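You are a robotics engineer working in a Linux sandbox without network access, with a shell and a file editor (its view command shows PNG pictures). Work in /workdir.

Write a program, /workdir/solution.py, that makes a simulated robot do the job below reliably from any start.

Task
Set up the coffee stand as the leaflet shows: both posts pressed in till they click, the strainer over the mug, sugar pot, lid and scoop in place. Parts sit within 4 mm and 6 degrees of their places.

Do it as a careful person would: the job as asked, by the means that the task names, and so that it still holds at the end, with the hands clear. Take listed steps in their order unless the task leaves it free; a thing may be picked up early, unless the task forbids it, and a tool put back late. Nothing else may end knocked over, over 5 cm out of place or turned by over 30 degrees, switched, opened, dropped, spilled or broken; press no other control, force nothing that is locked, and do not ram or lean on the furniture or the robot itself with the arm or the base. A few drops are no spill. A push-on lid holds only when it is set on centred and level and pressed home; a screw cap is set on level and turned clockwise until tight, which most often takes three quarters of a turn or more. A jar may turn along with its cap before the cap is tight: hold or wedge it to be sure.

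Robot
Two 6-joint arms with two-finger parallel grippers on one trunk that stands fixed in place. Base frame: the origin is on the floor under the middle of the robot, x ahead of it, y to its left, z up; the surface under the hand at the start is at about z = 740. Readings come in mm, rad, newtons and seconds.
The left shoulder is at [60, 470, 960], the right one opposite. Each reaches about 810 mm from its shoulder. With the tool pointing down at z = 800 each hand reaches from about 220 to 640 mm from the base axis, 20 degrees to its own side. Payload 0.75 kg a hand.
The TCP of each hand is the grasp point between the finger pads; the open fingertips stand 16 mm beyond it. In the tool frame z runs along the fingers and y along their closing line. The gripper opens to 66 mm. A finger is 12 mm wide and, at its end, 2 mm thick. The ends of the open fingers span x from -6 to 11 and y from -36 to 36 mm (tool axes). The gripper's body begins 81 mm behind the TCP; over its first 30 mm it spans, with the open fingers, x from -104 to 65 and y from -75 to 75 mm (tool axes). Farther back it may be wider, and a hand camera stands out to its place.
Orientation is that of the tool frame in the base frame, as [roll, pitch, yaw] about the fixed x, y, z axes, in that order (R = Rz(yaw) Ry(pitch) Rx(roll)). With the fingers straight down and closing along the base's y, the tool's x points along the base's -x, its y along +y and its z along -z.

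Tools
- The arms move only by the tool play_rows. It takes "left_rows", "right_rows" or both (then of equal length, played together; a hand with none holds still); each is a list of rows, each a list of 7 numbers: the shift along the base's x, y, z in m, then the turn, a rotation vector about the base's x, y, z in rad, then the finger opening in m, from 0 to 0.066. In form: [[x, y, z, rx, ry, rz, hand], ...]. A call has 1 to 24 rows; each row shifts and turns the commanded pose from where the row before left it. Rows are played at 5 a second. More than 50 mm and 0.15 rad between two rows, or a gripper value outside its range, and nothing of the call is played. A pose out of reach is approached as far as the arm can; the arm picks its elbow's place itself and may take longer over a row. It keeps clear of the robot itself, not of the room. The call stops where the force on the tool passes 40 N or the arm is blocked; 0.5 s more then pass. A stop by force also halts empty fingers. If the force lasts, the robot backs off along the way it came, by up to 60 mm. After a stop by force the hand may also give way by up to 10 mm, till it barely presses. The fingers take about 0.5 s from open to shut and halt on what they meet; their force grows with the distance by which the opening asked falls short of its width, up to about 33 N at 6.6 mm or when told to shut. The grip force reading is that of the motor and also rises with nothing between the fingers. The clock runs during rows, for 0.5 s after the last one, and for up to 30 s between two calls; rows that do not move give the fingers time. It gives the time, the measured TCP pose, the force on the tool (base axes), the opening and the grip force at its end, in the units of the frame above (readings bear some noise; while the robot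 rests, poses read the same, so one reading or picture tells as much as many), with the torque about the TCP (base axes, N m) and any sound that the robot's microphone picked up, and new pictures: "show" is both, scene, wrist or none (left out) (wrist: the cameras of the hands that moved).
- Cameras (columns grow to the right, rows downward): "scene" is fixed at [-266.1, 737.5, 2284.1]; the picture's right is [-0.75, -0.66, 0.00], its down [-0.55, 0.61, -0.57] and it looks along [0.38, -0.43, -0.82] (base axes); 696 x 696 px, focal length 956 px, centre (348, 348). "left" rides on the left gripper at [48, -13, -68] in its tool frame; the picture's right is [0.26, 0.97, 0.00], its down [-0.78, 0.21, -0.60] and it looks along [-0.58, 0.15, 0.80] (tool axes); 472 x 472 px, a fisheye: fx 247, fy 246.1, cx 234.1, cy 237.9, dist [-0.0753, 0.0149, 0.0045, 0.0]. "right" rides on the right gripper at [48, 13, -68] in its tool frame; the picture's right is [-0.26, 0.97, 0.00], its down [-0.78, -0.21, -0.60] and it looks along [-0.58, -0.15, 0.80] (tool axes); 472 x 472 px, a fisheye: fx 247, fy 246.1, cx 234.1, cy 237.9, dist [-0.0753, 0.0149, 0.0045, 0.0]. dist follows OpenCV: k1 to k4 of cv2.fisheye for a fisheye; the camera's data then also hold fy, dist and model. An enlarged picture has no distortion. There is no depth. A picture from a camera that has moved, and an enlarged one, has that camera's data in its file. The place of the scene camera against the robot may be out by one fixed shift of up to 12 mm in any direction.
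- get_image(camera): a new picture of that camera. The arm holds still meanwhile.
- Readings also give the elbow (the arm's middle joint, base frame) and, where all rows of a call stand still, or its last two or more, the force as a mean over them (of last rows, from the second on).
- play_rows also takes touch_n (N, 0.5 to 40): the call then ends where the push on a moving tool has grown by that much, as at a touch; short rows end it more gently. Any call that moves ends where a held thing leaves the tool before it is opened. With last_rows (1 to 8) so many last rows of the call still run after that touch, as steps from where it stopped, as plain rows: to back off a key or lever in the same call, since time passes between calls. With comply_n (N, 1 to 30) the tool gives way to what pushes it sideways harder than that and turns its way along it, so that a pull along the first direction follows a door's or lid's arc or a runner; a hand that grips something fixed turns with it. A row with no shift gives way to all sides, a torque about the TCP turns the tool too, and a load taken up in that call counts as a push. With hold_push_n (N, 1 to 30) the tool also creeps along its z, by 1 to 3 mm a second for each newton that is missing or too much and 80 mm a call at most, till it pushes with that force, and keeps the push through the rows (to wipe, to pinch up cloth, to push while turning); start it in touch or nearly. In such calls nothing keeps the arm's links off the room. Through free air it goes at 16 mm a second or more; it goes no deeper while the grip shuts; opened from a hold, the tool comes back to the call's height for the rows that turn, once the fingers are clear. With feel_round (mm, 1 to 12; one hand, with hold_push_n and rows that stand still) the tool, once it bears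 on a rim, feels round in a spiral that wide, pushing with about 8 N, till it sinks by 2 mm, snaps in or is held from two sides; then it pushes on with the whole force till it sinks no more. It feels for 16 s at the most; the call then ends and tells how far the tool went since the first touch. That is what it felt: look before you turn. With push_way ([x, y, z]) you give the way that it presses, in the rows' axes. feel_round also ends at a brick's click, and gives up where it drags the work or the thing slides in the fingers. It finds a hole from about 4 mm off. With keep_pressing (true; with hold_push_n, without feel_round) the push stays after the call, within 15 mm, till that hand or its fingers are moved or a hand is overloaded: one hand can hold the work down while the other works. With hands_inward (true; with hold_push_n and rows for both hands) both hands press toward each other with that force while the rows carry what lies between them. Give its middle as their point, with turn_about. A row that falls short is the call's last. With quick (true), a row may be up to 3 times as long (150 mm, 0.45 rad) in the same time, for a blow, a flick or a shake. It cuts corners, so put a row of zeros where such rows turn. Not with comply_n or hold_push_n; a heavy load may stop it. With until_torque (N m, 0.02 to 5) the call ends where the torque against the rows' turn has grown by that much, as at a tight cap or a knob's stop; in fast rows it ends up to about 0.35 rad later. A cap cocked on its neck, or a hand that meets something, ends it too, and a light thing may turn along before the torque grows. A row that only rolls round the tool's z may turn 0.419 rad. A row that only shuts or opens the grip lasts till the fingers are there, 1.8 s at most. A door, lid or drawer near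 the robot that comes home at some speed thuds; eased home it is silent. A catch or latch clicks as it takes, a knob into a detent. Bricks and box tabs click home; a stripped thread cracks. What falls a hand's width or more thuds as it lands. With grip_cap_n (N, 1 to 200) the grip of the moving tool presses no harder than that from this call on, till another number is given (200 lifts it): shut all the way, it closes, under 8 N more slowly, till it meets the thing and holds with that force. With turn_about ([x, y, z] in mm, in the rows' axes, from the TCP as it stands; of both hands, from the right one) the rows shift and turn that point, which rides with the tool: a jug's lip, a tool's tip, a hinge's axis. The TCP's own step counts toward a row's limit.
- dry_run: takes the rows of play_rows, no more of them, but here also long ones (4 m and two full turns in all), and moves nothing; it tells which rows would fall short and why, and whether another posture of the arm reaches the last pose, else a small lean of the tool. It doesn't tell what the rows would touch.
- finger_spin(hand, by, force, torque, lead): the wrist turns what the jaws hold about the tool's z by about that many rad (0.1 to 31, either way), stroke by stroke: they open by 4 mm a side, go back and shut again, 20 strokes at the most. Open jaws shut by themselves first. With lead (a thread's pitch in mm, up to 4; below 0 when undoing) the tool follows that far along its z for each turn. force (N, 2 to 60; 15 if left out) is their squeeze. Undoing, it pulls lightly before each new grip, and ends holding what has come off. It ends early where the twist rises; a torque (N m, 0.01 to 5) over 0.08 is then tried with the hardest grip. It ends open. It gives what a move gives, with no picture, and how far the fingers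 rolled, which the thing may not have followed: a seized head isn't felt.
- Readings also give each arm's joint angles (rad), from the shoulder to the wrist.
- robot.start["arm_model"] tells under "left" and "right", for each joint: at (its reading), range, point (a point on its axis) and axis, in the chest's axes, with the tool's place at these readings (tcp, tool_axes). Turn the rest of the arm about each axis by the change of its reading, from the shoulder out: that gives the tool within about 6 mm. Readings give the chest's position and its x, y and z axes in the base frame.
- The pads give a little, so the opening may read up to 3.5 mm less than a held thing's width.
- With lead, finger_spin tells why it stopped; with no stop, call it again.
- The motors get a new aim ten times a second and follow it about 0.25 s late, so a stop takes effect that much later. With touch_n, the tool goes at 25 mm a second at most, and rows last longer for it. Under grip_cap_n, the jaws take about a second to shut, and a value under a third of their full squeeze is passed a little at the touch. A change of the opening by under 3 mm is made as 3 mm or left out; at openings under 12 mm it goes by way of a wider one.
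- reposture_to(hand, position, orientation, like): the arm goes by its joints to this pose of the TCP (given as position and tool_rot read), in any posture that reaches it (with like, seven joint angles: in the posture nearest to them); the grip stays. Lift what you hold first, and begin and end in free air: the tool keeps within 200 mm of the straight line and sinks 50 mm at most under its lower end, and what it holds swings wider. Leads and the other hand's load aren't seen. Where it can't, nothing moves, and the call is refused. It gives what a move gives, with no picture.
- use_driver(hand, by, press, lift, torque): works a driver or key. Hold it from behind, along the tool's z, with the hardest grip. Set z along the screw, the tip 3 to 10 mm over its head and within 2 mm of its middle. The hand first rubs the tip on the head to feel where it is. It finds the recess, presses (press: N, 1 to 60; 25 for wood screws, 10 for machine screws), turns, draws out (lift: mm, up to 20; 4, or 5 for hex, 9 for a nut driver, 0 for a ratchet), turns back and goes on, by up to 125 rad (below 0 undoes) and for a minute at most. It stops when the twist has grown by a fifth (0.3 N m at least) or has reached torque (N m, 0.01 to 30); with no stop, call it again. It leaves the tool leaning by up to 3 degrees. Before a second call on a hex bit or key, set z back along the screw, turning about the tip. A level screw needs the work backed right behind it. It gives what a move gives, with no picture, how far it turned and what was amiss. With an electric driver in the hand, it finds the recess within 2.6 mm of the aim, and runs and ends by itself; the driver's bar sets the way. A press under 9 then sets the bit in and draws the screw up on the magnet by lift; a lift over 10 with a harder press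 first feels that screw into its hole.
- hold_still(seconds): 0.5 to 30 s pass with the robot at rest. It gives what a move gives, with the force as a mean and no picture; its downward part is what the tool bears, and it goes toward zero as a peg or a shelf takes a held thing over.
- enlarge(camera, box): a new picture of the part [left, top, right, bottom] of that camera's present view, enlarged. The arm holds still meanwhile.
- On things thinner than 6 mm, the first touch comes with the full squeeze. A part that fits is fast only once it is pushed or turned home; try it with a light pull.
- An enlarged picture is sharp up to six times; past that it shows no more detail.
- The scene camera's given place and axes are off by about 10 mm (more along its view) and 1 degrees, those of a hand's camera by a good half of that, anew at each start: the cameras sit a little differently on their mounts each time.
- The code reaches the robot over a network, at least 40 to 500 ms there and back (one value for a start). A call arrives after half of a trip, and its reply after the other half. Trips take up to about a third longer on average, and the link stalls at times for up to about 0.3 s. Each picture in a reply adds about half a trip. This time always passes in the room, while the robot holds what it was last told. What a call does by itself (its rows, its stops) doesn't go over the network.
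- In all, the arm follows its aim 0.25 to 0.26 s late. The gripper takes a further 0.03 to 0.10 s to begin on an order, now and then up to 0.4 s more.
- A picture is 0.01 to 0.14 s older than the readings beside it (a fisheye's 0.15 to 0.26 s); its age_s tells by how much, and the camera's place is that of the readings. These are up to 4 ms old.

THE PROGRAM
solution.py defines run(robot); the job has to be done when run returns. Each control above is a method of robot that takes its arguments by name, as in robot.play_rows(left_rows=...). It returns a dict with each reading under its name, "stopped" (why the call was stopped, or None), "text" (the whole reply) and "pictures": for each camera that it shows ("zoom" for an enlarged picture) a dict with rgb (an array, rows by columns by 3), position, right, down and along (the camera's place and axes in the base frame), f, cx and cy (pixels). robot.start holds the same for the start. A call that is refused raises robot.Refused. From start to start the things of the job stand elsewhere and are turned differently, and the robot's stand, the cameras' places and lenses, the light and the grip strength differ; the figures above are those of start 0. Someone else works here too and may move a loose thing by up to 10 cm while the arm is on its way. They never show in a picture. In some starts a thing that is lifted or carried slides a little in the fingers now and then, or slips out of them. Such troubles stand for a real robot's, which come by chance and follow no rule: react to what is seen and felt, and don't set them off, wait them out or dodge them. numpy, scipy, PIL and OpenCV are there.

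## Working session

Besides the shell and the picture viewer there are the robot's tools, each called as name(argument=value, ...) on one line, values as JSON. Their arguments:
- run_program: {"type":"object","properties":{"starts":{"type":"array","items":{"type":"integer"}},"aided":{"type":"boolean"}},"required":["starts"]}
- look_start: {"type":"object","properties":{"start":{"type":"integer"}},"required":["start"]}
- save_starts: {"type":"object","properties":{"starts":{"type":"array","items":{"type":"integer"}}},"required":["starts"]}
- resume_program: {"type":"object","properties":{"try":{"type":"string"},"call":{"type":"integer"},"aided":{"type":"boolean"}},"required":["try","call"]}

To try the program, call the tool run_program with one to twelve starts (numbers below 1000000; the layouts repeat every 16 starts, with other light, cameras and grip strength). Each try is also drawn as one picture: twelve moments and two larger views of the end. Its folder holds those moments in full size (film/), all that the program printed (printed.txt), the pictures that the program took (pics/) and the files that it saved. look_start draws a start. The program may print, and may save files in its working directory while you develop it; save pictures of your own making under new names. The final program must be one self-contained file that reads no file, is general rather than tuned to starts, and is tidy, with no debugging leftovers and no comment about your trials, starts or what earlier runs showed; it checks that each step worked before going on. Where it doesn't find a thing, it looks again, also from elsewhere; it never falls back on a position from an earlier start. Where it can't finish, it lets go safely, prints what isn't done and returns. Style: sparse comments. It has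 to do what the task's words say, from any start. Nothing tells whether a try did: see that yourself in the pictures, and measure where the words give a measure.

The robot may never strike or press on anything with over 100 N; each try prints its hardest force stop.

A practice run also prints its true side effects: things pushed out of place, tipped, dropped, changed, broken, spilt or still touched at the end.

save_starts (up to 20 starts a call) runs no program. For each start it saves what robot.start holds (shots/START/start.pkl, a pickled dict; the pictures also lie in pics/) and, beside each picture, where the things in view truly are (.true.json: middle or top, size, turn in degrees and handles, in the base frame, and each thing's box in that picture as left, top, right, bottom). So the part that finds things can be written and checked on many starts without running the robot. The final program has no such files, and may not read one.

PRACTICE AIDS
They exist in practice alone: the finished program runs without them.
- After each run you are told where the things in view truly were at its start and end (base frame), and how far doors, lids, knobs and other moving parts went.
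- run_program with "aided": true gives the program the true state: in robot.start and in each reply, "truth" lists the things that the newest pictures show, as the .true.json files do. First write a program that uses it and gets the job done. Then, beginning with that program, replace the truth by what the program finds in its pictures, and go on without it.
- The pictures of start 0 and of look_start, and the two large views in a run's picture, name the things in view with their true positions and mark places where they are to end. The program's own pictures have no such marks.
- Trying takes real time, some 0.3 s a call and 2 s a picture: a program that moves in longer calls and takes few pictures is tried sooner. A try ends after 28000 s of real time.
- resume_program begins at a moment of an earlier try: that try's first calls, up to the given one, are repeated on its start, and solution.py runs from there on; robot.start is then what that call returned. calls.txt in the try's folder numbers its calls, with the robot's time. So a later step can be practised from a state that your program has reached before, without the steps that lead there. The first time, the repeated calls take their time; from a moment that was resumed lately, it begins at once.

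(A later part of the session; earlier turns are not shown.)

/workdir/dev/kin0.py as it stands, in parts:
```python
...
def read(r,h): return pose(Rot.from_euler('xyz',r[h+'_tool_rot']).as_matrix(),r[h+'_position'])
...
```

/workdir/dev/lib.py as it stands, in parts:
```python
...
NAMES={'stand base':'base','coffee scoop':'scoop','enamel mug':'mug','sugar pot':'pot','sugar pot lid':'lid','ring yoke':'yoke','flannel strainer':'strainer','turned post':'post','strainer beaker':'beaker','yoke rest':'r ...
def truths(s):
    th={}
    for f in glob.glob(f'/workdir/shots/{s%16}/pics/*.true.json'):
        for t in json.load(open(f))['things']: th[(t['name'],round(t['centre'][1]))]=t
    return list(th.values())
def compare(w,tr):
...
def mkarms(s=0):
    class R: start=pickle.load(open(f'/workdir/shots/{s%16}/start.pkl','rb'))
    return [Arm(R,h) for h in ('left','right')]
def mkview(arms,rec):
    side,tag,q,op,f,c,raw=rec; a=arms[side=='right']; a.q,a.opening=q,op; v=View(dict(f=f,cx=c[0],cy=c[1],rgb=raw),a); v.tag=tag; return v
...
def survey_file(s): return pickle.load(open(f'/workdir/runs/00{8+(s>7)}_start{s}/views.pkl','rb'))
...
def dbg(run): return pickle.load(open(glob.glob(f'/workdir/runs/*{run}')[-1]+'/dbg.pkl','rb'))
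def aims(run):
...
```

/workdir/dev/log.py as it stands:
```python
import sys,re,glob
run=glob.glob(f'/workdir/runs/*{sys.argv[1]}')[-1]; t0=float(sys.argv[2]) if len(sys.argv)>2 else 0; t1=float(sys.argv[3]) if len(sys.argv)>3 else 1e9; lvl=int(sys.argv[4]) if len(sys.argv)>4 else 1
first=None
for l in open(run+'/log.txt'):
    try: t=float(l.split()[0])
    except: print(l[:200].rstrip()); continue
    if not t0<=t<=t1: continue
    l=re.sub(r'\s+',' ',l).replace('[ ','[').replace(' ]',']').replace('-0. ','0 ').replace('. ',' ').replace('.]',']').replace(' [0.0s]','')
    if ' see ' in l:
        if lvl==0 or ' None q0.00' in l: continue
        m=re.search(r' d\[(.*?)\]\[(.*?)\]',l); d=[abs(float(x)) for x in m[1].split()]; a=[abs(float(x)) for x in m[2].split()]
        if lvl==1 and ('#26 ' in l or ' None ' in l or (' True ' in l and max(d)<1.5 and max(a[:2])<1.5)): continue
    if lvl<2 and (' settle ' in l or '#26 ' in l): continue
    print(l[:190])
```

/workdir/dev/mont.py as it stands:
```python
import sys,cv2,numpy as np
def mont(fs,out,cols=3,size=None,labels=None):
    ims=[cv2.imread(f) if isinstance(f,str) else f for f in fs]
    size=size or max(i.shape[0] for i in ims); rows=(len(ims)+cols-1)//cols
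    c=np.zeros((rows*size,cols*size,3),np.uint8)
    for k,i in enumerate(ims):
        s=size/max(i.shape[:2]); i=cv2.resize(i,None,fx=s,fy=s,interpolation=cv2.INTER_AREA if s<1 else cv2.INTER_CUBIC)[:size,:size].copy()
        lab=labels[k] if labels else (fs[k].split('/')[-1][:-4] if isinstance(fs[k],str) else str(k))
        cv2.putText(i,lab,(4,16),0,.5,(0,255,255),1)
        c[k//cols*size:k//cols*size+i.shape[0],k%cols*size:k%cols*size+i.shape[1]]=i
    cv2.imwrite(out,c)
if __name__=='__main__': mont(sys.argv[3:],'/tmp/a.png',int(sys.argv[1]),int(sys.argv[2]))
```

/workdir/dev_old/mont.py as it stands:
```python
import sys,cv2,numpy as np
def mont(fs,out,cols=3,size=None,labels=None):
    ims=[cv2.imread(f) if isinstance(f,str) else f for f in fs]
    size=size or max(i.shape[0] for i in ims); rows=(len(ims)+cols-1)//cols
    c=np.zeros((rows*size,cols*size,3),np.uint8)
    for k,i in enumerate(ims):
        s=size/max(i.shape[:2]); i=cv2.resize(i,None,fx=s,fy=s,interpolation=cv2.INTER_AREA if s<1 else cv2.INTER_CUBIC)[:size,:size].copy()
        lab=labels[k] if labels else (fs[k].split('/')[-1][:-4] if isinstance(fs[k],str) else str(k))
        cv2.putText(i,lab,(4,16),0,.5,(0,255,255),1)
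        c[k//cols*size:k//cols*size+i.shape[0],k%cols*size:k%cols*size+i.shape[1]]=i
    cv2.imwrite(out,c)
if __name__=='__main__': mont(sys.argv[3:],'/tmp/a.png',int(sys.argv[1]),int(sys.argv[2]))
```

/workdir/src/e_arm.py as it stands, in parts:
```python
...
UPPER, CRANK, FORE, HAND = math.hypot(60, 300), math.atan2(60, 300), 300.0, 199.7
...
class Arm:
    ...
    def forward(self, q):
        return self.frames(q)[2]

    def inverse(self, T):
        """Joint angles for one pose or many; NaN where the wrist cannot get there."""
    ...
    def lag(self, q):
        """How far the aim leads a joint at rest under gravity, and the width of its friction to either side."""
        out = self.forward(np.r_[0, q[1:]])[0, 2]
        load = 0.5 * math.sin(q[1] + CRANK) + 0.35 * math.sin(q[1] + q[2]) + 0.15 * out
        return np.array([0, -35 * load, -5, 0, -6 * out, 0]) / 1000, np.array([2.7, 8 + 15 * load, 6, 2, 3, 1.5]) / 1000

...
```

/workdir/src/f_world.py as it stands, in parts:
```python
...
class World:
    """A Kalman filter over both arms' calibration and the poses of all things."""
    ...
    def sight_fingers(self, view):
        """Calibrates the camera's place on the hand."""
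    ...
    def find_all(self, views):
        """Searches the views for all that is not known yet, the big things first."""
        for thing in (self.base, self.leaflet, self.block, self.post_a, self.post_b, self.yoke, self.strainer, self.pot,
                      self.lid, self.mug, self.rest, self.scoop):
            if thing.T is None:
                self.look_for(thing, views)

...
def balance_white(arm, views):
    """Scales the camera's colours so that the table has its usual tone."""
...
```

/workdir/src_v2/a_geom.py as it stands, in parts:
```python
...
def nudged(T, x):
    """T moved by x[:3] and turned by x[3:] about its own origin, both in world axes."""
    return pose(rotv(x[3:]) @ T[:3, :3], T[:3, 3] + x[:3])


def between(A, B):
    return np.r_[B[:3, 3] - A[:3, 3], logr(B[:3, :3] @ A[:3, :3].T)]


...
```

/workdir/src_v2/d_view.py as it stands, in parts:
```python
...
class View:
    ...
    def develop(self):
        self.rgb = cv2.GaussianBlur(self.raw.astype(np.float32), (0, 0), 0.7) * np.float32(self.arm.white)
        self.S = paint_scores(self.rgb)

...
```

```bash
cd /workdir; cat > dev/t_survey.py <<'E'
exec(open('/workdir/dev/lib.py').read())
def survey(s):
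    recs=survey_file(s)[0]; arms=mkarms(s); w=World(arms); V=[mkview(arms,r) for r in recs]
    for a in arms: balance_white(a,[v for v in V if v.arm is a and v.tag=='s'])
    for v in V: v.develop()
    t=time.time(); fq=[w.sight_fingers(v) for v in V if v.tag=='f']; S=[v for v in V if v.tag=='s']
    w.find_all(S)
    print(s,f'{time.time()-t:.0f}s',np.round(fq,2),compare(w,truths(s)),'\n    ',' '.join(f'{t.name[:4]}{t.worth:.2f}' for t in w.things if hasattr(t,'worth')),flush=True)
    return w,V
if __name__=='__main__':
    for s in map(int,sys.argv[1:]): w,V=survey(s)
E
sed -i 's/^def truths(s):/def note(*a): pass\ndef truths(s):/' dev/lib.py
export OMP_NUM_THREADS=1 OPENBLAS_NUM_THREADS=1; (python3 dev/t_survey.py 0 1 2 3 4 5 6 7 > /tmp/p1 2>&1 &  python3 dev/t_survey.py 8 9 10 11 12 13 14 15 > /tmp/p2 2>&1; wait); cat /tmp/p1 /tmp/p2
```

```text
0 16s [0.97 0.88 0.98 0.97] base 1.3 beaker 0.9 rest 2.3 mug 1.8 pot 1.0 lid 1.1 scoop 2.0 post_a 3.6 post_b 4.0 yoke 2.0 strain 1.2 
     base1.79 leaf153.51 bloc1.49 rest1.64 mug1.24 pot1.64 lid1.70 scoo1.55 yoke1.64 stra1.78
1 14s [0.97 0.96 0.99 0.97] base 2.8 block 2.7 beaker 3.7 rest 2.4 mug 2.9 pot 4.8 lid 4.2 scoop 3.5 post_a 2.7 post_b 2.8 yoke 1.4 strain 3.4@-3 
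     base1.81 leaf171.23 bloc1.55 rest1.72 mug1.24 pot1.65 lid1.73 scoo1.58 yoke1.45 stra1.66
2 14s [0.94 0.96 0.97 0.99] base 6.2!! beaker 7.1!! mug 4.5 pot 9.0!! lid 5.9!! scoop 8.2!! post_a 8.7!! post_b 8.0!! yoke 7.0!! strain 7.4!! 
     base1.68 leaf187.14 bloc1.39 rest1.73 mug1.16 pot1.72 lid1.72 scoo1.70 yoke1.46 stra1.65
3 14s [0.87 0.96 0.98 0.97] base 3.2 beaker 2.9 mug 2.5 pot 2.5 lid 4.1 scoop 4.1 post_a 3.6 post_b 3.4 yoke 2.3 strain 3.6 
     base1.73 leaf172.46 bloc1.41 rest1.79 mug1.23 pot1.64 lid1.62 scoo1.48 yoke1.50 stra1.64
4 14s [0.94 0.98 0.98 0.97] base 4.2 block 6.8!! beaker 6.3!! rest 5.5!! mug 5.8!! pot 7.9!! lid 3.6 scoop 4.2 post_a 6.1!! post_b 6.8!! yoke 3.3 strain 6.3!! 
     base1.72 leaf148.34 bloc1.43 rest1.78 mug1.24 pot1.66 lid1.68 scoo1.65 yoke1.62 stra1.76
5 15s [0.89 0.97 0.67 0.67] base 10.9!! block 7.9!! rest 7.2!! mug 9.9!! pot 11.9!! lid 11.4!! scoop 10.4!! post_a 7.9!! post_b 7.6!! yoke 6.8!! strain 13.1@3!! 
     base1.81 leaf213.05 bloc1.61 rest1.59 mug1.38 pot1.66 lid1.71 scoo1.64 yoke1.61 stra1.56
6 14s [0.65 0.96 0.97 0.97] base 6.1!! block 5.4!! beaker 5.5!! rest 5.3!! mug 4.7@-2 pot 4.0 lid 3.3 scoop 6.1!! post_a 6.0!! post_b 5.4!! yoke 5.9!! strain 5.8!! 
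     base1.77 leaf160.13 bloc1.39 rest1.52 mug1.27 pot1.60 lid1.64 scoo1.48 yoke1.57 stra1.68
7 16s [0.97 0.98 0.98 0.97] base 6.6!! rest 4.7 mug 6.2!! pot 5.6!! lid 7.4!! scoop 6.0!! post_a 5.7!! post_b 5.5!! yoke 4.0 strain 8.5!! 
     base1.70 leaf165.90 bloc1.60 rest1.71 mug1.34 pot1.52 lid1.69 scoo1.63 yoke1.52 stra1.51
8 17s [0.91 0.97 0.99 0.98] base 9.1!! beaker 9.1!! mug 8.6@3!! pot 11.2!! lid 8.6!! scoop 11.1!! post_a 10.3!! post_b 10.3!! yoke 9.3!! strain 9.5!! 
     base1.77 leaf186.08 bloc1.50 rest1.32 mug1.35 pot1.72 lid1.75 scoo1.76 yoke1.43 stra1.76
9 16s [0.91 0.97 0.98 0.97] base 8.0!! beaker 9.7!! rest 7.9!! mug 9.4!! pot 10.8!! lid 9.0!! scoop 8.8!! post_a 7.2!! post_b 8.0!! yoke 6.3!! strain 10.5!! 
     base1.77 leaf202.19 bloc1.48 rest1.84 mug1.37 pot1.62 lid1.75 scoo1.54 yoke1.49 stra1.67
10 13s [0.65 0.92 0.95 0.97] base 7.8!! block 6.1!! beaker 8.1!! rest 5.8!! mug 6.3@-3!! pot 5.6!! lid 7.8!! scoop 5.5!! post_a 6.1!! post_b 5.8!! yoke 5.6!! strain 8.0!! 
     base1.68 leaf175.17 bloc1.53 rest1.46 mug1.15 pot1.67 lid1.67 scoo1.56 yoke1.53 stra1.70
11 13s [0.91 0.77 0.98 0.93] base 1.7 block 3.8 beaker 21.7!! rest 2.8 mug 8.9@30!! pot 23.3!! lid 21.7!! scoop 22.6!! post_a 3.3 post_b 3.8 yoke 1.8 strain 20.3!! 
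     base1.69 leaf197.21 bloc1.39 rest1.82 mug1.31 pot1.71 lid1.69 scoo1.67 yoke1.70 stra1.67
12 14s [0.89 0.97 0.99 0.98] base 2.3 block 2.6 beaker 3.1 rest 2.4 mug 1.9 pot 3.5 lid 1.4 scoop 4.4 post_a 2.8 post_b 2.6 yoke 0.7 strain 3.0 
     base1.66 leaf153.98 bloc1.42 rest1.80 mug1.35 pot1.69 lid1.68 scoo1.57 yoke1.66 stra1.68
13 15s [0.98 0.97 0.91 0.97] base 8.0!! block 7.8!! beaker 5.7!! rest 6.7!! mug 4.7 pot 4.9 lid 4.8 scoop 9.9!! post_a 7.8!! post_b 7.8!! yoke 5.5!! strain 5.8!! 
     base1.78 leaf180.31 bloc1.47 rest1.78 mug1.32 pot1.62 lid1.70 scoo1.59 yoke1.63 stra1.63
14 13s [0.99 0.97 0.99 0.93] base 5.5!! block 5.8!! beaker 4.4 rest 4.2 mug 5.7!! pot 3.9 lid 3.1 scoop 5.8!! post_a 5.8!! post_b 4.9 yoke 3.4z-2 strain 5.8!! 
     base1.75 leaf158.71 bloc1.47 rest1.65 mug1.26 pot1.64 lid1.67 scoo1.29 yoke1.65 stra1.57
15 13s [0.93 0.96 0.96 0.95] base 3.8 beaker 5.9!! rest 4.4 mug 5.3!! pot 4.7 lid 4.2 scoop 4.0 post_a 4.4 post_b 4.8 yoke 5.8z-2!! strain 5.5!! 
     base1.64 leaf191.38 bloc1.44 rest1.81 mug1.23 pot1.68 lid1.71 scoo1.58 yoke1.63 stra1.67
```

run_program(starts=[16,26,27,31], aided=true)

```text
start 16: the program ran to its end; ended at 729 s after 430 calls; force stops 0; side effects: none; picture: runs/012_start16/film.png
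truly, at the start (base frame, mm): stand base middle [321.0, 48.0, 752.0], turned -58.0 degrees; coffee scoop middle [595.0, 57.0, 746.0], turned 5.0 degrees; enamel mug middle [508.0, 19.0, 768.0], turned -47.0 degrees; sugar pot middle [690.0, -341.0, 763.0], turned -139.0 degrees; sugar pot lid middle [369.0, -293.0, 753.0], turned -88.0 degrees; ring yoke middle [376.0, 293.0, 754.0], turned -108.0 degrees; flannel strainer middle [518.0, -257.0, 796.0], turned -43.0 degrees; turned post middle [620.0, 359.0, 827.0], turned -100.0 degrees; turned post middle [610.0, 300.0, 827.0], turned -100.0 degrees; yoke rest middle [402.0, 258.0, 746.0], turned -66.0 degrees; strainer beaker middle [534.0, -239.0, 780.0], turned -113.0 degrees; peg block middle [610.0, 300.0, 751.0], turned -100.0 degrees
truly, at the end (base frame, mm): stand base middle [321.0, 48.0, 752.0], turned -59.0 degrees; coffee scoop middle [396.0, -6.0, 800.0], turned -58.0 degrees; enamel mug middle [294.0, 72.0, 786.0], turned -58.0 degrees; sugar pot middle [348.0, -28.0, 781.0], turned -27.0 degrees; sugar pot lid middle [347.0, -27.0, 811.0], turned -141.0 degrees; ring yoke middle [303.0, 78.0, 900.0], turned -59.0 degrees; flannel strainer middle [284.0, 67.0, 883.0], turned -61.0 degrees; turned post middle [333.0, 29.0, 829.0], turned -136.0 degrees; turned post middle [272.0, 128.0, 829.0], turned -149.0 degrees
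107 mug; 291 pot; 336 lid; 498 scoop; 564 post_b; 615 post_a; 667 yoke; 723 strainer;

start 26: the program ran to its end; ended at 573 s after 317 calls; force stops 0; side effects: none; picture: runs/012_start26/film.png
truly, at the start (base frame, mm): stand base middle [564.0, 191.0, 752.0], turned 33.0 degrees; coffee scoop middle [462.0, 449.0, 746.0], turned -10.0 degrees; enamel mug middle [348.0, 170.0, 768.0], turned -125.0 degrees; sugar pot middle [325.0, 2.0, 763.0], turned 47.0 degrees; sugar pot lid middle [562.0, -242.0, 753.0], turned 97.0 degrees; ring yoke middle [296.0, 326.0, 754.0], turned 160.0 degrees; flannel strainer middle [532.0, -7.0, 796.0], turned 7.0 degrees; turned post middle [607.0, 496.0, 827.0], turned -96.0 degrees; turned post middle [601.0, 437.0, 827.0], turned -96.0 degrees; yoke rest middle [361.0, 346.0, 746.0], turned -91.0 degrees; strainer beaker middle [529.0, 17.0, 780.0], turned -63.0 degrees
truly, at the end (base frame, mm): stand base middle [565.0, 190.0, 752.0], turned 33.0 degrees; coffee scoop middle [617.0, 266.0, 800.0], turned 33.0 degrees; enamel mug middle [541.0, 162.0, 786.0], turned 33.0 degrees; sugar pot middle [642.0, 218.0, 781.0], turned 138.0 degrees; sugar pot lid middle [643.0, 217.0, 811.0], turned -172.0 degrees; ring yoke middle [536.0, 171.0, 900.0], turned 33.0 degrees; flannel strainer middle [549.0, 150.0, 883.0], turned 33.0 degrees; turned post middle [487.0, 139.0, 829.0], turned -128.0 degrees; turned post middle [584.0, 202.0, 829.0], turned -117.0 degrees; yoke rest middle [362.0, 347.0, 746.0], turned -91.0 degrees
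119 mug; 176 pot; 279 lid; 341 scoop; 404 post_a; 458 post_b; 520 yoke; 567 strainer;

start 27: the program ran to its end; ended at 803 s after 431 calls; force stops 0; side effects: none; picture: runs/012_start27/film.png
truly, at the start (base frame, mm): stand base middle [473.0, 197.0, 752.0], turned 175.0 degrees; coffee scoop middle [502.0, -41.0, 746.0], turned -144.0 degrees; enamel mug middle [326.0, 7.0, 768.0], turned 13.0 degrees; sugar pot middle [613.0, -190.0, 763.0], turned -88.0 degrees; sugar pot lid middle [651.0, -355.0, 753.0], turned -42.0 degrees; ring yoke middle [369.0, 406.0, 746.0], turned 61.0 degrees; flannel strainer middle [530.0, -160.0, 796.0], turned 0.0 degrees; turned post middle [571.0, 435.0, 827.0], turned -69.0 degrees; turned post middle [593.0, 379.0, 827.0], turned -69.0 degrees; yoke rest middle [465.0, 350.0, 746.0], turned -90.0 degrees; peg block middle [593.0, 379.0, 751.0], turned -69.0 degrees
truly, at the end (base frame, mm): stand base middle [473.0, 197.0, 752.0], turned 175.0 degrees; coffee scoop middle [386.0, 168.0, 800.0], turned 175.0 degrees; enamel mug middle [509.0, 203.0, 786.0], turned 175.0 degrees; sugar pot middle [394.0, 221.0, 781.0], turned -139.0 degrees; sugar pot lid middle [395.0, 221.0, 811.0], turned 125.0 degrees; ring yoke middle [508.0, 194.0, 900.0], turned 175.0 degrees; flannel strainer middle [510.0, 217.0, 883.0], turned 176.0 degrees; turned post middle [566.0, 189.0, 829.0], turned -73.0 degrees; turned post middle [450.0, 199.0, 829.0], turned 174.0 degrees
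112 mug; 294 pot; 422 lid; 474 scoop; 542 post_b; 602 post_a; 656 yoke; 798 strainer;

start 31: the program ran to its end; ended at 935 s after 516 calls; force stops 0; side effects: none; picture: runs/012_start31/film.png
truly, at the start (base frame, mm): stand base middle [410.0, 34.0, 752.0], turned -167.0 degrees; coffee scoop middle [395.0, 166.0, 746.0], turned -99.0 degrees; enamel mug middle [325.0, -414.0, 768.0], turned 159.0 degrees; sugar pot middle [338.0, -256.0, 763.0], turned 142.0 degrees; sugar pot lid middle [420.0, -252.0, 753.0], turned -179.0 degrees; ring yoke middle [610.0, 65.0, 746.0], turned 103.0 degrees; flannel strainer middle [597.0, -245.0, 796.0], turned -49.0 degrees; turned post middle [639.0, 356.0, 827.0], turned -85.0 degrees; turned post middle [644.0, 296.0, 827.0], turned -85.0 degrees; strainer beaker middle [615.0, -229.0, 780.0], turned -119.0 degrees; yoke rest middle [465.0, 250.0, 746.0], turned -90.0 degrees
truly, at the end (base frame, mm): stand base middle [410.0, 34.0, 752.0], turned -167.0 degrees; coffee scoop middle [335.0, -21.0, 800.0], turned -166.0 degrees; enamel mug middle [442.0, 53.0, 786.0], turned -167.0 degrees; sugar pot middle [326.0, 33.0, 781.0], turned -65.0 degrees; sugar pot lid middle [326.0, 33.0, 811.0], turned -17.0 degrees; ring yoke middle [444.0, 42.0, 900.0], turned -167.0 degrees; flannel strainer middle [439.0, 63.0, 883.0], turned -165.0 degrees; turned post middle [500.0, 55.0, 829.0], turned -117.0 degrees; turned post middle [387.0, 29.0, 829.0], turned -114.0 degrees
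117 mug; 172 pot; 231 lid; 547 scoop; 611 post_a; 716 post_b; 780 yoke; 929 strainer;
```

View /workdir/runs/012_start31/film.png

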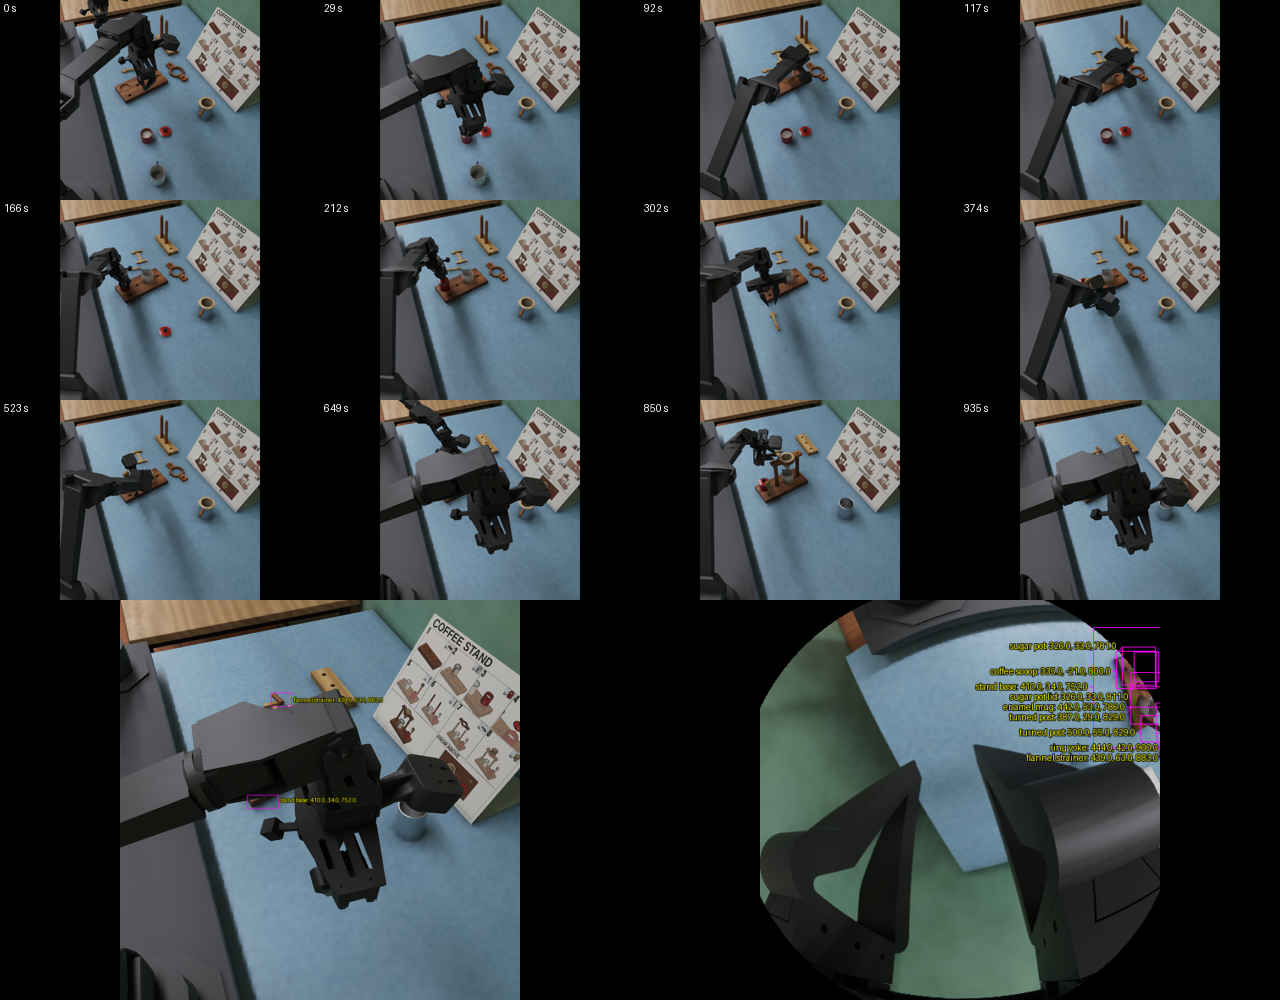

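```bash
cd /workdir; cp solution.py /workdir/dev/sol_012.py; for s in 16 26 27 31; do echo == $s; python3 dev/log.py 012_start$s 0 1700 0 | grep "SETBACK\|entry\|STOP\|TEXT\|press\|====\|PLAN.*gc[1-9]\|find" | cut -c1-110 | awk '{$2="";print}' | tr '\n' ';' | sed 's/ *;/;/g; s/=====/\n/g'; echo; done
```

```text
== 16
99.3  entry -5.7 [-1 0.5] [-3.8 3.6 2];107.3  
 mug;157.6  entry 0.7 [3.6 4.4] [-7.8 -8.4 6.6];172.1  entry 0.9 [4.1 4.5] [-7.9 -8.7 7];181.4  entry 0.8 [6 4.8] [-6.8 -7.2 6.5];195.7  entry 0.9 [3.8 6.2] [-7.8 -8.9 6.5];208.2  entry 0.9 [3.4 5.4] [-3.1 -3.4 4.4];224.0  entry 0.7 [4.2 4.1] [-8.2 -8.8 7.3];241.3  entry 0.7 [4.6 6] [-7 -8.2 5.7];255.4  entry 0.6 [2.3 5.7] [-5.5 -6.9 5.7];267.9  entry 0.3 [1.2 0.9] [-7.4 -7.9 5.2];282.8  entry -4.8 [-1.1 -2.2] [-2 -1.4 6.3];291.4  
 pot;327.8  entry -4.2 [0.2 -0.6] [-4.1 -4.9 0.9];335.9  
 lid;445.6  entry -1.2 [1 -1.1] [-9.7 9 4.7];462.2  entry -0.4 [0.6 -2.1] [-8.4 8.3 5];475.1  entry -2.1 [2.3 -0.3] [-9 9.1 4.8];489.4  entry -5.4 [0.5 1.5] [-7.4 6.5 2.1];498.2  
 scoop;552.5  entry -6.1 [0.8 1] [-3.9 6.2 0.1];556.5  TEXT heard: snap;556.5  press 11 0.7 [0.9 -2.2 17.1] None True;563.5  
 post_b;603.6  entry -4.9 [0 1.3] [-3 4 0.7];607.7  TEXT heard: snap;607.7  press 11 0.2 [0.7 -2.5 17.4] None True;614.8  
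 post_a;658.7  entry -2.7 [0.7 -0.4] [-1.2 2.4 1.7];667.1  
 yoke;711.6  entry -7.4 [-0.3 -0.5] [-3.6 -10.6 -2.1];715.9  pressed -5.1 [0.5 3.6 5.5];722.7  
 strainer;
== 26
110.8  entry -4.4 [-0.9 0.1] [-4.7 3.6 1.8];119.3  
 mug;167.7  entry -3.4 [0.1 -0.2] [-8 3.1 1.1];176.4  
 pot;271.7  entry -4.0 [-1.1 -0.9] [-9 3.8 2.8];279.4  
 lid;329.9  entry -2.8 [0.1 -0.6] [-4.2 1.5 2.6];334.2  pressed 0.8 [3.1 -0.5 9.2];340.9  
 scoop;392.6  entry -4.7 [1.2 -0.5] [-9.5 4.7 -0.3];396.7  TEXT heard: snap;396.7  press 11 1.4 [2.3 -1.1 18.4] None True;404.0  
 post_a;445.4  entry -3.6 [1.8 -1.9] [-5.7 5.5 0.6];449.6  TEXT heard: snap;449.6  press 11 0.6 [-1.3 1.4 15.6] None True;457.8  
 post_b;509.0  entry -2.5 [0.9 -0.2] [-1.5 1.4 1.1];513.4  pressed -2.9 [-0.6 0.2 7.5];520.4  
 yoke;557.5  entry -6.6 [-0.8 0] [-6.6 5.9 -0.8];566.8  
 strainer;
== 27
103.0  entry -4.9 [-0.8 0.7] [-7.7 5 0.5];111.5  
 mug;111.5  PLAN pot right cost5.3 w2.5 gc2.0 lean20>20 to None[369.9 45 740] [0.7s];147.5  STOP play_rows stopped in row 5 (right hand): the held thing left the tool; the commanded pose is n;147.5  SETBACK the pot is not where it was;156.0  find pot True 1.70 [0.1s];285.3  entry -5.3 [-1.3 -0] [-4.2 3.7 1.1];294.0  
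 pot;319.4  find lid False 1.68;324.0  SETBACK the lid is not where it was;327.6  find lid True 1.74 [0.2s];413.7  entry -4.1 [-0.1 0] [-5.2 3.5 1.2];421.9  
 lid;465.7  entry -5.5 [1 -1.6] [-3 5.4 2];474.5  
 scoop;530.1  entry -5.4 [0.1 -0.3] [-9.6 5.3 -0.5];534.4  TEXT heard: snap;534.4  press 11 1.3 [5.5 -3.7 18.6] None True;541.8  
 post_b;591.0  entry -5.3 [0.2 -0.2] [-6.2 5.1 0.8];595.0  TEXT heard: snap;595.0  press 11 2.9 [-1.5 0.4 19.7] None True;602.3  
 post_a;647.1  entry -3.1 [1.3 -0.8] [-4.3 3.9 0.3];655.9  
 yoke;716.4  entry -7.7 [-1.2 -1] [-6.2 -6.2 0.1];788.6  entry -5.2 [-1.4 -0.5] [-1 0.1 1.5];797.8  
 strainer;
== 31
108.6  entry -4.1 [0.6 0.4] [-8 -8 1.2];116.7  
 mug;162.6  entry -3.6 [0.9 -0.7] [-4.7 -9.4 1.4];172.1  
 pot;223.2  entry -4.0 [0.4 -0.4] [-3.7 -8.1 0.9];231.0  
 lid;343.7  entry -0.4 [-0.2 -0] [-5.6 -4.7 7.6];357.0  entry -0.2 [0.8 0.7] [-5.5 -5.5 8.9];372.5  entry -0.2 [1.2 -0.2] [-6.2 -5.3 8.9];384.4  entry -0.4 [0.7 2.3] [-5.9 -5.9 8.9];396.3  entry 0.1 [-0.9 0.1] [-5.3 -5.6 8.7];409.6  entry 0.3 [-0.7 -1.5] [-4.2 -3.3 6.4];423.2  entry 0.2 [2 1.8] [-5.8 -5.6 8.6];433.3  entry -0.5 [-0.7 2.9] [-6.4 -5.8 9.2];451.0  entry -0.4 [-1.6 -0.8] [-5.5 -4.8 7.7];465.2  entry -1.1 [1.6 -1] [-5.5 -4.5 6.9];470.1  SETBACK the scoop does not go in;537.7  entry -3.0 [0.7 -0.4] [-3.2 -2.5 3.2];547.2  
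 scoop;599.5  entry -3.8 [1.9 -1.7] [-7.1 6.1 0.5];603.7  TEXT heard: snap;603.7  press 11 -1.5 [3.3 -3.6 17.4] None True;611.2  
 post_a;667.8  entry 1.4 [1.3 -3.5] [-3 3.1 5.8];673.8  entry 1.5 [2.2 -3.6] [-4.6 6 4.1];692.3  entry 2.2 [1.9 -2.1] [-3.7 5.9 6.2];703.9  entry -3.0 [-0.5 2.1] [-4.4 4.8 1.4];708.3  TEXT heard: snap;708.3  press 11 -1.0 [4.8 -6.6 17.5] None True;715.8  
 post_b;770.9  entry -4.8 [1.5 -0.7] [-3.6 7.2 -0.7];779.7  
 yoke;843.6  entry -5.7 [0 -1.1] [0.1 0.3 1.7];905.4  entry -2.0 [0.1 0.4] [-3.7 3.4 0.2];917.3  entry -3.0 [-1 -0.6] [-2.1 1.9 0.9];922.0  pressed -1.8 [3.5 -1.8 6.1];928.9  
 strainer;
```

```bash
cd /workdir; python3 dev/log.py 012_start16 135 185 2 | cut -c1-170; cat > /tmp/x.py <<'E'
exec(open('/workdir/dev/lib.py').read())
for a in aims('012_start16'):
    if 145<a['t']<200:
        arm=a['arm']; sag,fr=arm.lag(a['q'])
        print(a['i'],a['t'],a['rows'],'daim',((a['aim']-a['aim0'])*1e3).round(0)[:3],'dq',((a['q']-a['q0'])*1e3).round(0),'e',((a['aim']-a['q']-sag)*1e3).round(0)[:3],fr[:3]*1e3,between(arm.forward(a['q0']),arm.forward(a['q']))[:3].round(1))
E
python3 /tmp/x.py
```

```text
 138.6 #72 see pot* p72 True q0.87 c117 d[-0.1 0 0.2][0.1 0.2 0] err[-2.3 5.6 0.3] true[351.0, -31.0, 829.0] yaw-26/112 tilt0/0 
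 138.6 #72 see base p72 True q0.78 c125 d[-1.2 2.3 0.5][-0.1 0.3 -0.4] err[-1.4 2.4 0] true[321.0, 48.0, 752.0] yaw-58/-58 tilt0/0 
 138.6 #73 see pot* p73 True q0.85 c132 d[0.1 -0.1 0][0 0 -0] err[-1.7 4.2 0.1] true[351.0, -31.0, 829.0] yaw-26/112 tilt0/0 
 138.6 #73 see base p73 True q0.78 c138 d[-0.1 0.4 -0.2][0 0 -0.1] err[-1.4 2.7 -0] true[321.0, 48.0, 752.0] yaw-58/-58 tilt0/0 
 141.9 #74 settle [-0.9 -0.1 -0.5][0.1 0.4 0.2] f[2.1 1.9 1.3] 
 141.9 #75 see pot* p75 True q0.80 c138 d[0 -0.2 -0][-0.1 0 -0] err[-1.9 4.1 1.3] true[350.0, -29.0, 795.0] yaw-27/112 tilt1/0 
 141.9 #75 see base p75 True q0.72 c153 d[0 0.2 0.4][0 0.1 0] err[-1.3 3 0.3] true[321.0, 48.0, 752.0] yaw-58/-58 tilt0/0 
 148.2 #78 settle [-1.2 -1.3 -1.1][0.1 0.1 0.2] f[-0.2 -0.9 1.4] 
 148.2 #79 see pot* p79 True q0.79 c127 d[0.1 0 0][0 -0.1 -0] err[-1.7 4.1 1] true[350.0, -27.0, 790.0] yaw-27/112 tilt0/0 
 148.2 #79 see base p79 True q0.71 c145 d[-0.2 0.1 -0][0 -0.1 -0] err[-1.6 3.1 0.2] true[321.0, 48.0, 752.0] yaw-58/-58 tilt0/0 
 154.9 #82 settle [0.8 0.5 0.9][0.4 -0.1 0.1] f[7.7 8.1 -3.5] 
 154.9 #83 see pot* p83 True q0.78 c134 d[0 0 -0][0 0 0] err[-1.9 4.2 0.8] true[348.0, -29.0, 788.0] yaw-27/112 tilt1/1 
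 154.9 #83 see base p83 True q0.70 c146 d[0 0.2 -0][0 0 0] err[-1.6 3.3 0.1] true[321.0, 48.0, 752.0] yaw-58/-58 tilt0/0 
 157.6 #84 entry 0.7 [3.6 4.4] [-7.8 -8.4 6.6] 
 159.4 #86 see pot* p86 True q0.79 c125 d[0 0 0][0 0 0] err[-0.9 4.8 1] true[352.0, -25.0, 787.0] yaw-26/112 tilt0/0 
 159.4 #86 see base p86 True q0.70 c137 d[0.1 0.1 0.1][0.1 -0.1 -0] err[-1.4 3.4 0.2] true[321.0, 48.0, 752.0] yaw-58/-58 tilt0/0 
 163.3 #88 settle [0 -0.5 -1.2][-0.1 0.3 -0.1] f[6.2 6.5 -3.7] 
 163.3 #89 see pot* p89 True q0.73 c130 d[0 0 -0][0 0 -0] err[-1.3 4.3 -0] true[348.0, -28.0, 791.0] yaw-26/112 tilt0/0 
 163.3 #89 see base p89 True q0.72 c147 d[-0.1 -0.2 -0.2][-0.1 0.1 0] err[-1.5 3.3 -0] true[321.0, 48.0, 752.0] yaw-58/-58 tilt0/0 
 169.3 #92 settle [0.1 0.1 1.6][-0.1 0 -0.1] f[1.9 2.7 -3.7] 
 169.3 #93 see pot* p93 True q0.75 c132 d[0 0 0][0 0 -0] err[-1 4.7 0.1] true[348.0, -29.0, 788.0] yaw-26/112 tilt0/0 
 169.3 #93 see base p93 True q0.70 c145 d[0 0 0][0 -0.1 -0] err[-1.5 3.3 0] true[321.0, 48.0, 752.0] yaw-58/-58 tilt0/0 
 172.1 #94 entry 0.9 [4.1 4.5] [-7.9 -8.7 7] 
 173.8 #96 see pot* p96 True q0.79 c124 d[0 0 0][0 0 -0] err[-1.6 4.6 0.5] true[353.0, -25.0, 787.0] yaw-26/112 tilt0/0 
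 173.8 #96 see base p96 True q0.71 c138 d[-0.1 0 0.1][0 0 -0] err[-1.5 3.3 0.1] true[321.0, 48.0, 752.0] yaw-58/-58 tilt0/0 
 176.0 #97 settle [0.2 0.2 0.4][-0.1 0 -0.1] f[6.5 7.8 -4.2] 
 176.0 #98 see pot* p98 True q0.77 c132 d[0 -0.1 0][0 0 -0] err[-0.9 4.7 0.3] true[349.0, -29.0, 789.0] yaw-26/112 tilt0/0 
 176.0 #98 see base p98 True q0.71 c145 d[0.3 0.1 -0.1][0 0 0] err[-1.3 3.4 0] true[321.0, 48.0, 752.0] yaw-58/-58 tilt0/0 
 178.4 #99 settle [-0.2 -0.4 -1.1][-0.2 0 -0.1] f[-1.1 -0.8 -2.9] 
 178.4 #100 see pot* p100 True q0.78 c131 d[0 0 0][0 0 -0] err[-1.4 4.2 -0] true[350.0, -28.0, 791.0] yaw-26/112 tilt0/0 
 178.4 #100 see base p100 True q0.72 c146 d[-0.1 -0.1 0.1][0 0 0] err[-1.4 3.3 0.1] true[321.0, 48.0, 752.0] yaw-58/-58 tilt0/0 
 181.4 #101 entry 0.8 [6 4.8] [-6.8 -7.2 6.5] 
 183.1 #103 see pot* p103 True q0.80 c124 d[0 0.1 0][0 0 0] err[-1.2 4.7 0.6] true[355.0, -24.0, 787.0] yaw-27/112 tilt0/0 
 183.1 #103 see base p103 True q0.70 c135 d[0.1 0.1 -0][0 0 -0] err[-1.3 3.4 0] true[321.0, 48.0, 752.0] yaw-58/-58 tilt0/0 
77 146.5 6 daim [ -6. -48.  -0.] dq [-2. -5. -7.  1.  7.  0.] e [ -4. -24.  -3.] [ 2.7  19.03  6.  ] [2.  1.  4.6]
78 148.2 5 daim [ 6. 43.  0.] dq [-0. -0.  1.  3. -4. -3.] e [ 2. 20. -4.] [ 2.7  19.04  6.  ] [0.3 0.7 0.1]
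80 150.8 6 daim [ -6. -36.  -7.] dq [-2.  0. -7.  1. -3. -5.] e [ -1. -16.  -4.] [ 2.7  19.08  6.  ] [2.7 1.5 1.7]
81 152.9 7 daim [ 7. -5. 16.] dq [ 3. -1.  5. -0.  2.  5.] e [  3. -21.   7.] [ 2.7  19.05  6.  ] [-2.4 -0.6 -0.9]
82 154.9 6 daim [ 0. -0.  5.] dq [ 1. -1. 13. -1. -2.  1.] e [  2. -20.  -1.] [ 2.7 19.   6. ] [-2.6 -2.4 -2.8]
84 157.6 7 daim [ -5.  67. -36.] dq [ -2.  21. -35.   4.   9.  -8.] e [-1. 26. -2.] [ 2.7  19.12  6.  ] [ 4.2  4.7 -1.5]
85 159.4 5 daim [ -0. -52.   6.] dq [-1. -3.  3. -1. -3.  4.] e [ -0. -23.   1.] [ 2.7  19.12  6.  ] [ 0.5 -0.5  0.5]
87 161.5 4 daim [  1. -18.  32.] dq [ -1. -22.  34.   1. -13.  -6.] e [  2. -19.  -1.] [ 2.7  19.01  6.  ] [-2.4 -3.8  2.6]
88 163.3 5 daim [ 4. -0.  3.] dq [ 3. -1.  1. -0.  2.  1.] e [  2. -18.   2.] [ 2.7 19.   6. ] [-1.6  0.5  0.5]
90 165.6 5 daim [ -6.   5. -11.] dq [-3. -2. -5.  4.  2. -6.] e [ -1. -10.  -4.] [ 2.7  19.02  6.  ] [2.  0.9 2.8]
91 167.6 6 daim [ 5. 39.  7.] dq [ 3. 10.  1. -1.  0. -0.] e [ 1. 19.  2.] [ 2.7  19.01  6.  ] [-2.4 -0.7 -5.3]
92 169.3 5 daim [ -5. -39.   2.] dq [-2. -1.  3.  0. -1.  2.] e [ -2. -19.   1.] [ 2.7 19.   6. ] [ 0.4 -0.9 -0.4]
94 172.1 7 daim [ -1.  63. -35.] dq [ -1.  15. -27.   2.   2.   2.] e [-2. 29. -7.] [ 2.7  19.11  6.  ] [ 4.   4.4 -0.6]
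95 173.8 5 daim [  0. -53.  10.] dq [-0.  0. -1. -3.  2. -2.] e [ -2. -24.   5.] [ 2.7  19.11  6.  ] [ 0.4 -0.5 -0. ]
97 176.0 4 daim [ -0. -12.  19.] dq [ -0. -14.  22.  -1.   3.   1.] e [ -2. -21.   2.] [ 2.7  19.02  6.  ] [-3.4 -4.   1.8]
99 178.4 5 daim [ -1.   8. -15.] dq [-1. -1. -3.  2.  2. -1.] e [ -2. -13. -10.] [ 2.7  19.03  6.  ] [0.7 0.6 1.4]
101 181.4 8 daim [ -0.  64. -30.] dq [ -1.  22. -32.   0.   2.   4.] e [-2. 29. -8.] [ 2.7  19.15  6.  ] [ 4.4  4.3 -3.3]
102 183.1 5 daim [  0. -52.   6.] dq [-1. -2.  3.  1. -4. -2.] e [ -1. -20.  -4.] [ 2.7  19.15  6.  ] [ 0.5 -0.   0.2]
104 185.3 4 daim [  9. -17.  30.] dq [  7. -19.  30.  -5.  -7.   2.] e [  1. -19.  -5.] [ 2.7  19.04  6.  ] [-5.5 -2.6  1.7]
105 187.0 5 daim [-0. -3.  6.] dq [ 1. -2.  2. -0.  2.  1.] e [  1. -20.  -1.] [ 2.7  19.03  6.  ] [-0.7 -0.4  0.6]
107 189.4 5 daim [ -4.   6. -11.] dq [-2. -2. -7.  2.  2. -1.] e [ -2. -12.  -5.] [ 2.7  19.06  6.  ] [1.8 1.4 2.9]
108 191.3 6 daim [ 4. 36.  9.] dq [ 0.  4.  6.  0. -3.  0.] e [ 2. 20. -2.] [ 2.7  19.03  6.  ] [-1.5 -1.5 -3.8]
109 193.0 5 daim [  0. -38.   3.] dq [ 1. -0. -0. -1.  5.  4.] e [  1. -18.   1.] [ 2.7  19.02  6.  ] [-1.2 -0.3  0.3]
111 195.7 7 daim [ -5.  65. -38.] dq [ -1.  19. -30.   4.   1.  -4.] e [-2. 29. -7.] [ 2.7  19.14  6.  ] [ 4.2  4.7 -1.8]
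112 197.4 5 daim [  0. -52.  10.] dq [-1. -0. -1. -5.  1.  1.] e [ -1. -23.   3.] [ 2.7  19.14  6.  ] [ 1. -1.  0.]
114 199.6 4 daim [  2. -21.  38.] dq [  0. -22.  38.   1.  -6.   1.] e [  1. -22.   2.] [ 2.7 19.   6. ] [-5.1 -5.4  1.7]
```

```bash
cd /workdir; cat > dev/fric.py <<'E'
exec(open('/workdir/dev/lib.py').read())
def data(run):
    log=open(glob.glob(f'/workdir/runs/*{run}')[-1]+'/log.txt').read().split('\n'); bad=set()
    for l in log:
        p=l.split()
        if len(p)>2 and p[2] in('entry','down','pressed','press','at','felt'): i=int(p[1][1:]); bad|={i,i+1}|({i-1} if p[2]=='at' else set())
    S=dbg(run); snaps={s[0]:s for s in S['snaps']}; out=[]
    for a in aims(run):
        if a['stopped'] or a['i'] in bad: continue
        rows=S['replies'][a['i']-1][1][a['side']+'_rows']; mv=[r for r in rows if any(r[:6])]
        if not mv or len(rows)-len(mv)<2: continue
        arm=a['arm']; C=arm.forward(a['aim']); back=np.sum(mv[-2:],0) if len(mv)>5 else None
        q=a['q']; cam=a['i']+1 in snaps and snaps[a['i']+1][2]==a['side']
        if cam: q=snaps[a['i']+1][3]
        dq=q-a['q0']
        if len(mv)>5:
            dq=a['aim']-arm.inverse(nudged(C,-np.r_[back[:3]*1000,back[3:6]])); last=a['aim']-arm.inverse(nudged(C,-np.r_[np.array(mv[-1][:3])*1000,mv[-1][3:6]])); dq=np.where((dq*last>0)&(dq*(q-a['q0'])>0),dq,0)
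        out.append(dict(side=a['side'],q=q,e=(a['aim']-q)*1e3,dq=dq*1e3,big=len(mv)>5,cam=cam,t=a['t'],out=arm.forward(np.r_[0,q[1:]])[0,2],held=rows[-1][6]==0,tot=(q-a['q0'])*1e3))
    return out
RUNS=['011_start1','011_start14','011_start15','012_start16','012_start26','012_start27','012_start31']
D={r:data(r) for r in RUNS}
def rs(x): return 1.48*np.median(np.abs(x-np.median(x)))
def robust(A,y):
    w=np.ones(len(y))
    for _ in range(10):
        c=np.linalg.lstsq(A*w[:,None],y*w,rcond=None)[0]; r=y-A@c; w=1/np.sqrt(1+(r/(1.5*rs(r)))**2)
    return c,r
def feats(d,j):
    q=d['q']; s=np.sign(d['dq'][j]); u,f,o=math.sin(q[1]+CRANK),math.sin(q[1]+q[2]),d['out']
    g={0:[1],1:[1,u,f,o],2:[1,f,o],3:[1,math.sin(q[3])*math.sin(q[4])],4:[1,o],5:[1]}[j]
    return g+[s*x for x in g]+[s*d['big'],d['held']]
if __name__=='__main__':
  for j in range(6):
    R=[(r,d) for r in RUNS for d in D[r] if abs(d['dq'][j])>5]
    A=np.array([feats(d,j) for _,d in R],float); y=np.array([d['e'][j] for _,d in R]); c,res=robust(A,y); s=np.array([np.sign(d['dq'][j]) for _,d in R])
    print('J',j,len(y),c.round(1),'res',round(rs(res),2),'cam',round(rs(res[[d['cam'] for _,d in R]]),2))
    o=[];rr=[]
    for r in RUNS:
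        for side in('left','right'):
            m=np.array([x==r and d['side']==side for x,d in R])
            if m.sum()>15: c2,r2=robust(np.c_[np.ones(m.sum()),s[m]],res[m]); o.append(f'{c2[0]:.1f}/{c2[1]:.1f}'); rr+=list(r2)
    print('   ',' '.join(o),'res',round(rs(np.array(rr)),2))
E
python3 dev/fric.py
```

```text
J 0 336 [ 0.1  1.7  0.9 -0.5] res 2.1 cam 2.3
    0.7/-0.4 0.1/-0.1 0.4/-0.2 -0.1/1.0 -2.9/0.6 -0.3/0.2 1.0/0.1 0.8/-0.7 -0.6/0.5 -0.1/0.4 -1.4/-0.4 -1.7/0.0 res 2.02
J 1 777 [  0.7 -17.1 -15.2  -1.6   4.5  10.9   7.7   0.5   0.5  -1.6] res 4.74 cam 4.85
    -0.2/0.8 -3.2/2.1 -0.3/-0.7 -0.3/1.5 1.6/-0.2 1.2/-0.3 0.7/-0.0 -3.0/-2.7 -1.5/1.2 -0.5/-0.1 -0.4/0.5 0.1/0.5 2.0/-0.9 res 4.59
J 2 800 [ 1.9 -7.8 -5.8  5.8 -1.7  0.4  1.2  0.9] res 7.44 cam 7.79
    0.3/0.3 2.9/0.8 -3.3/2.1 -1.1/0.1 -3.2/0.3 0.6/3.3 -3.0/-0.5 5.7/-5.0 0.5/-1.2 0.3/0.4 2.0/0.4 3.1/-0.7 -1.4/-0.7 res 7.26
J 3 388 [ 0.3  7.7  0.4 -0.2  1.8 -0.2] res 4.3 cam 4.47
    -1.8/2.0 0.7/-0.1 0.9/-0.9 -0.1/2.1 0.2/0.1 0.8/-0.8 0.7/-0.4 2.1/-0.4 -1.5/0.8 -0.7/-1.3 -1.5/0.5 res 3.99
J 4 752 [-0.8  0.3  0.9 -0.1  2.9  0. ] res 6.39 cam 6.12
    -0.6/1.0 -2.0/1.3 1.4/1.1 0.0/-0.7 2.4/1.0 0.6/0.8 1.6/0.5 -3.8/-5.2 0.3/-0.6 0.3/0.8 -0.5/0.1 -2.0/-0.7 0.9/-0.1 res 6.18
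J 5 572 [-0.  -0.2  3.2 -0.4] res 5.18 cam 5.5
    1.6/2.6 0.8/-0.0 1.5/-0.0 0.1/-0.5 -0.2/-0.5 -0.6/-1.7 -1.8/-2.3 2.0/-0.9 -1.8/1.1 -1.2/1.7 -1.2/-1.3 -0.9/0.4 res 4.61
```

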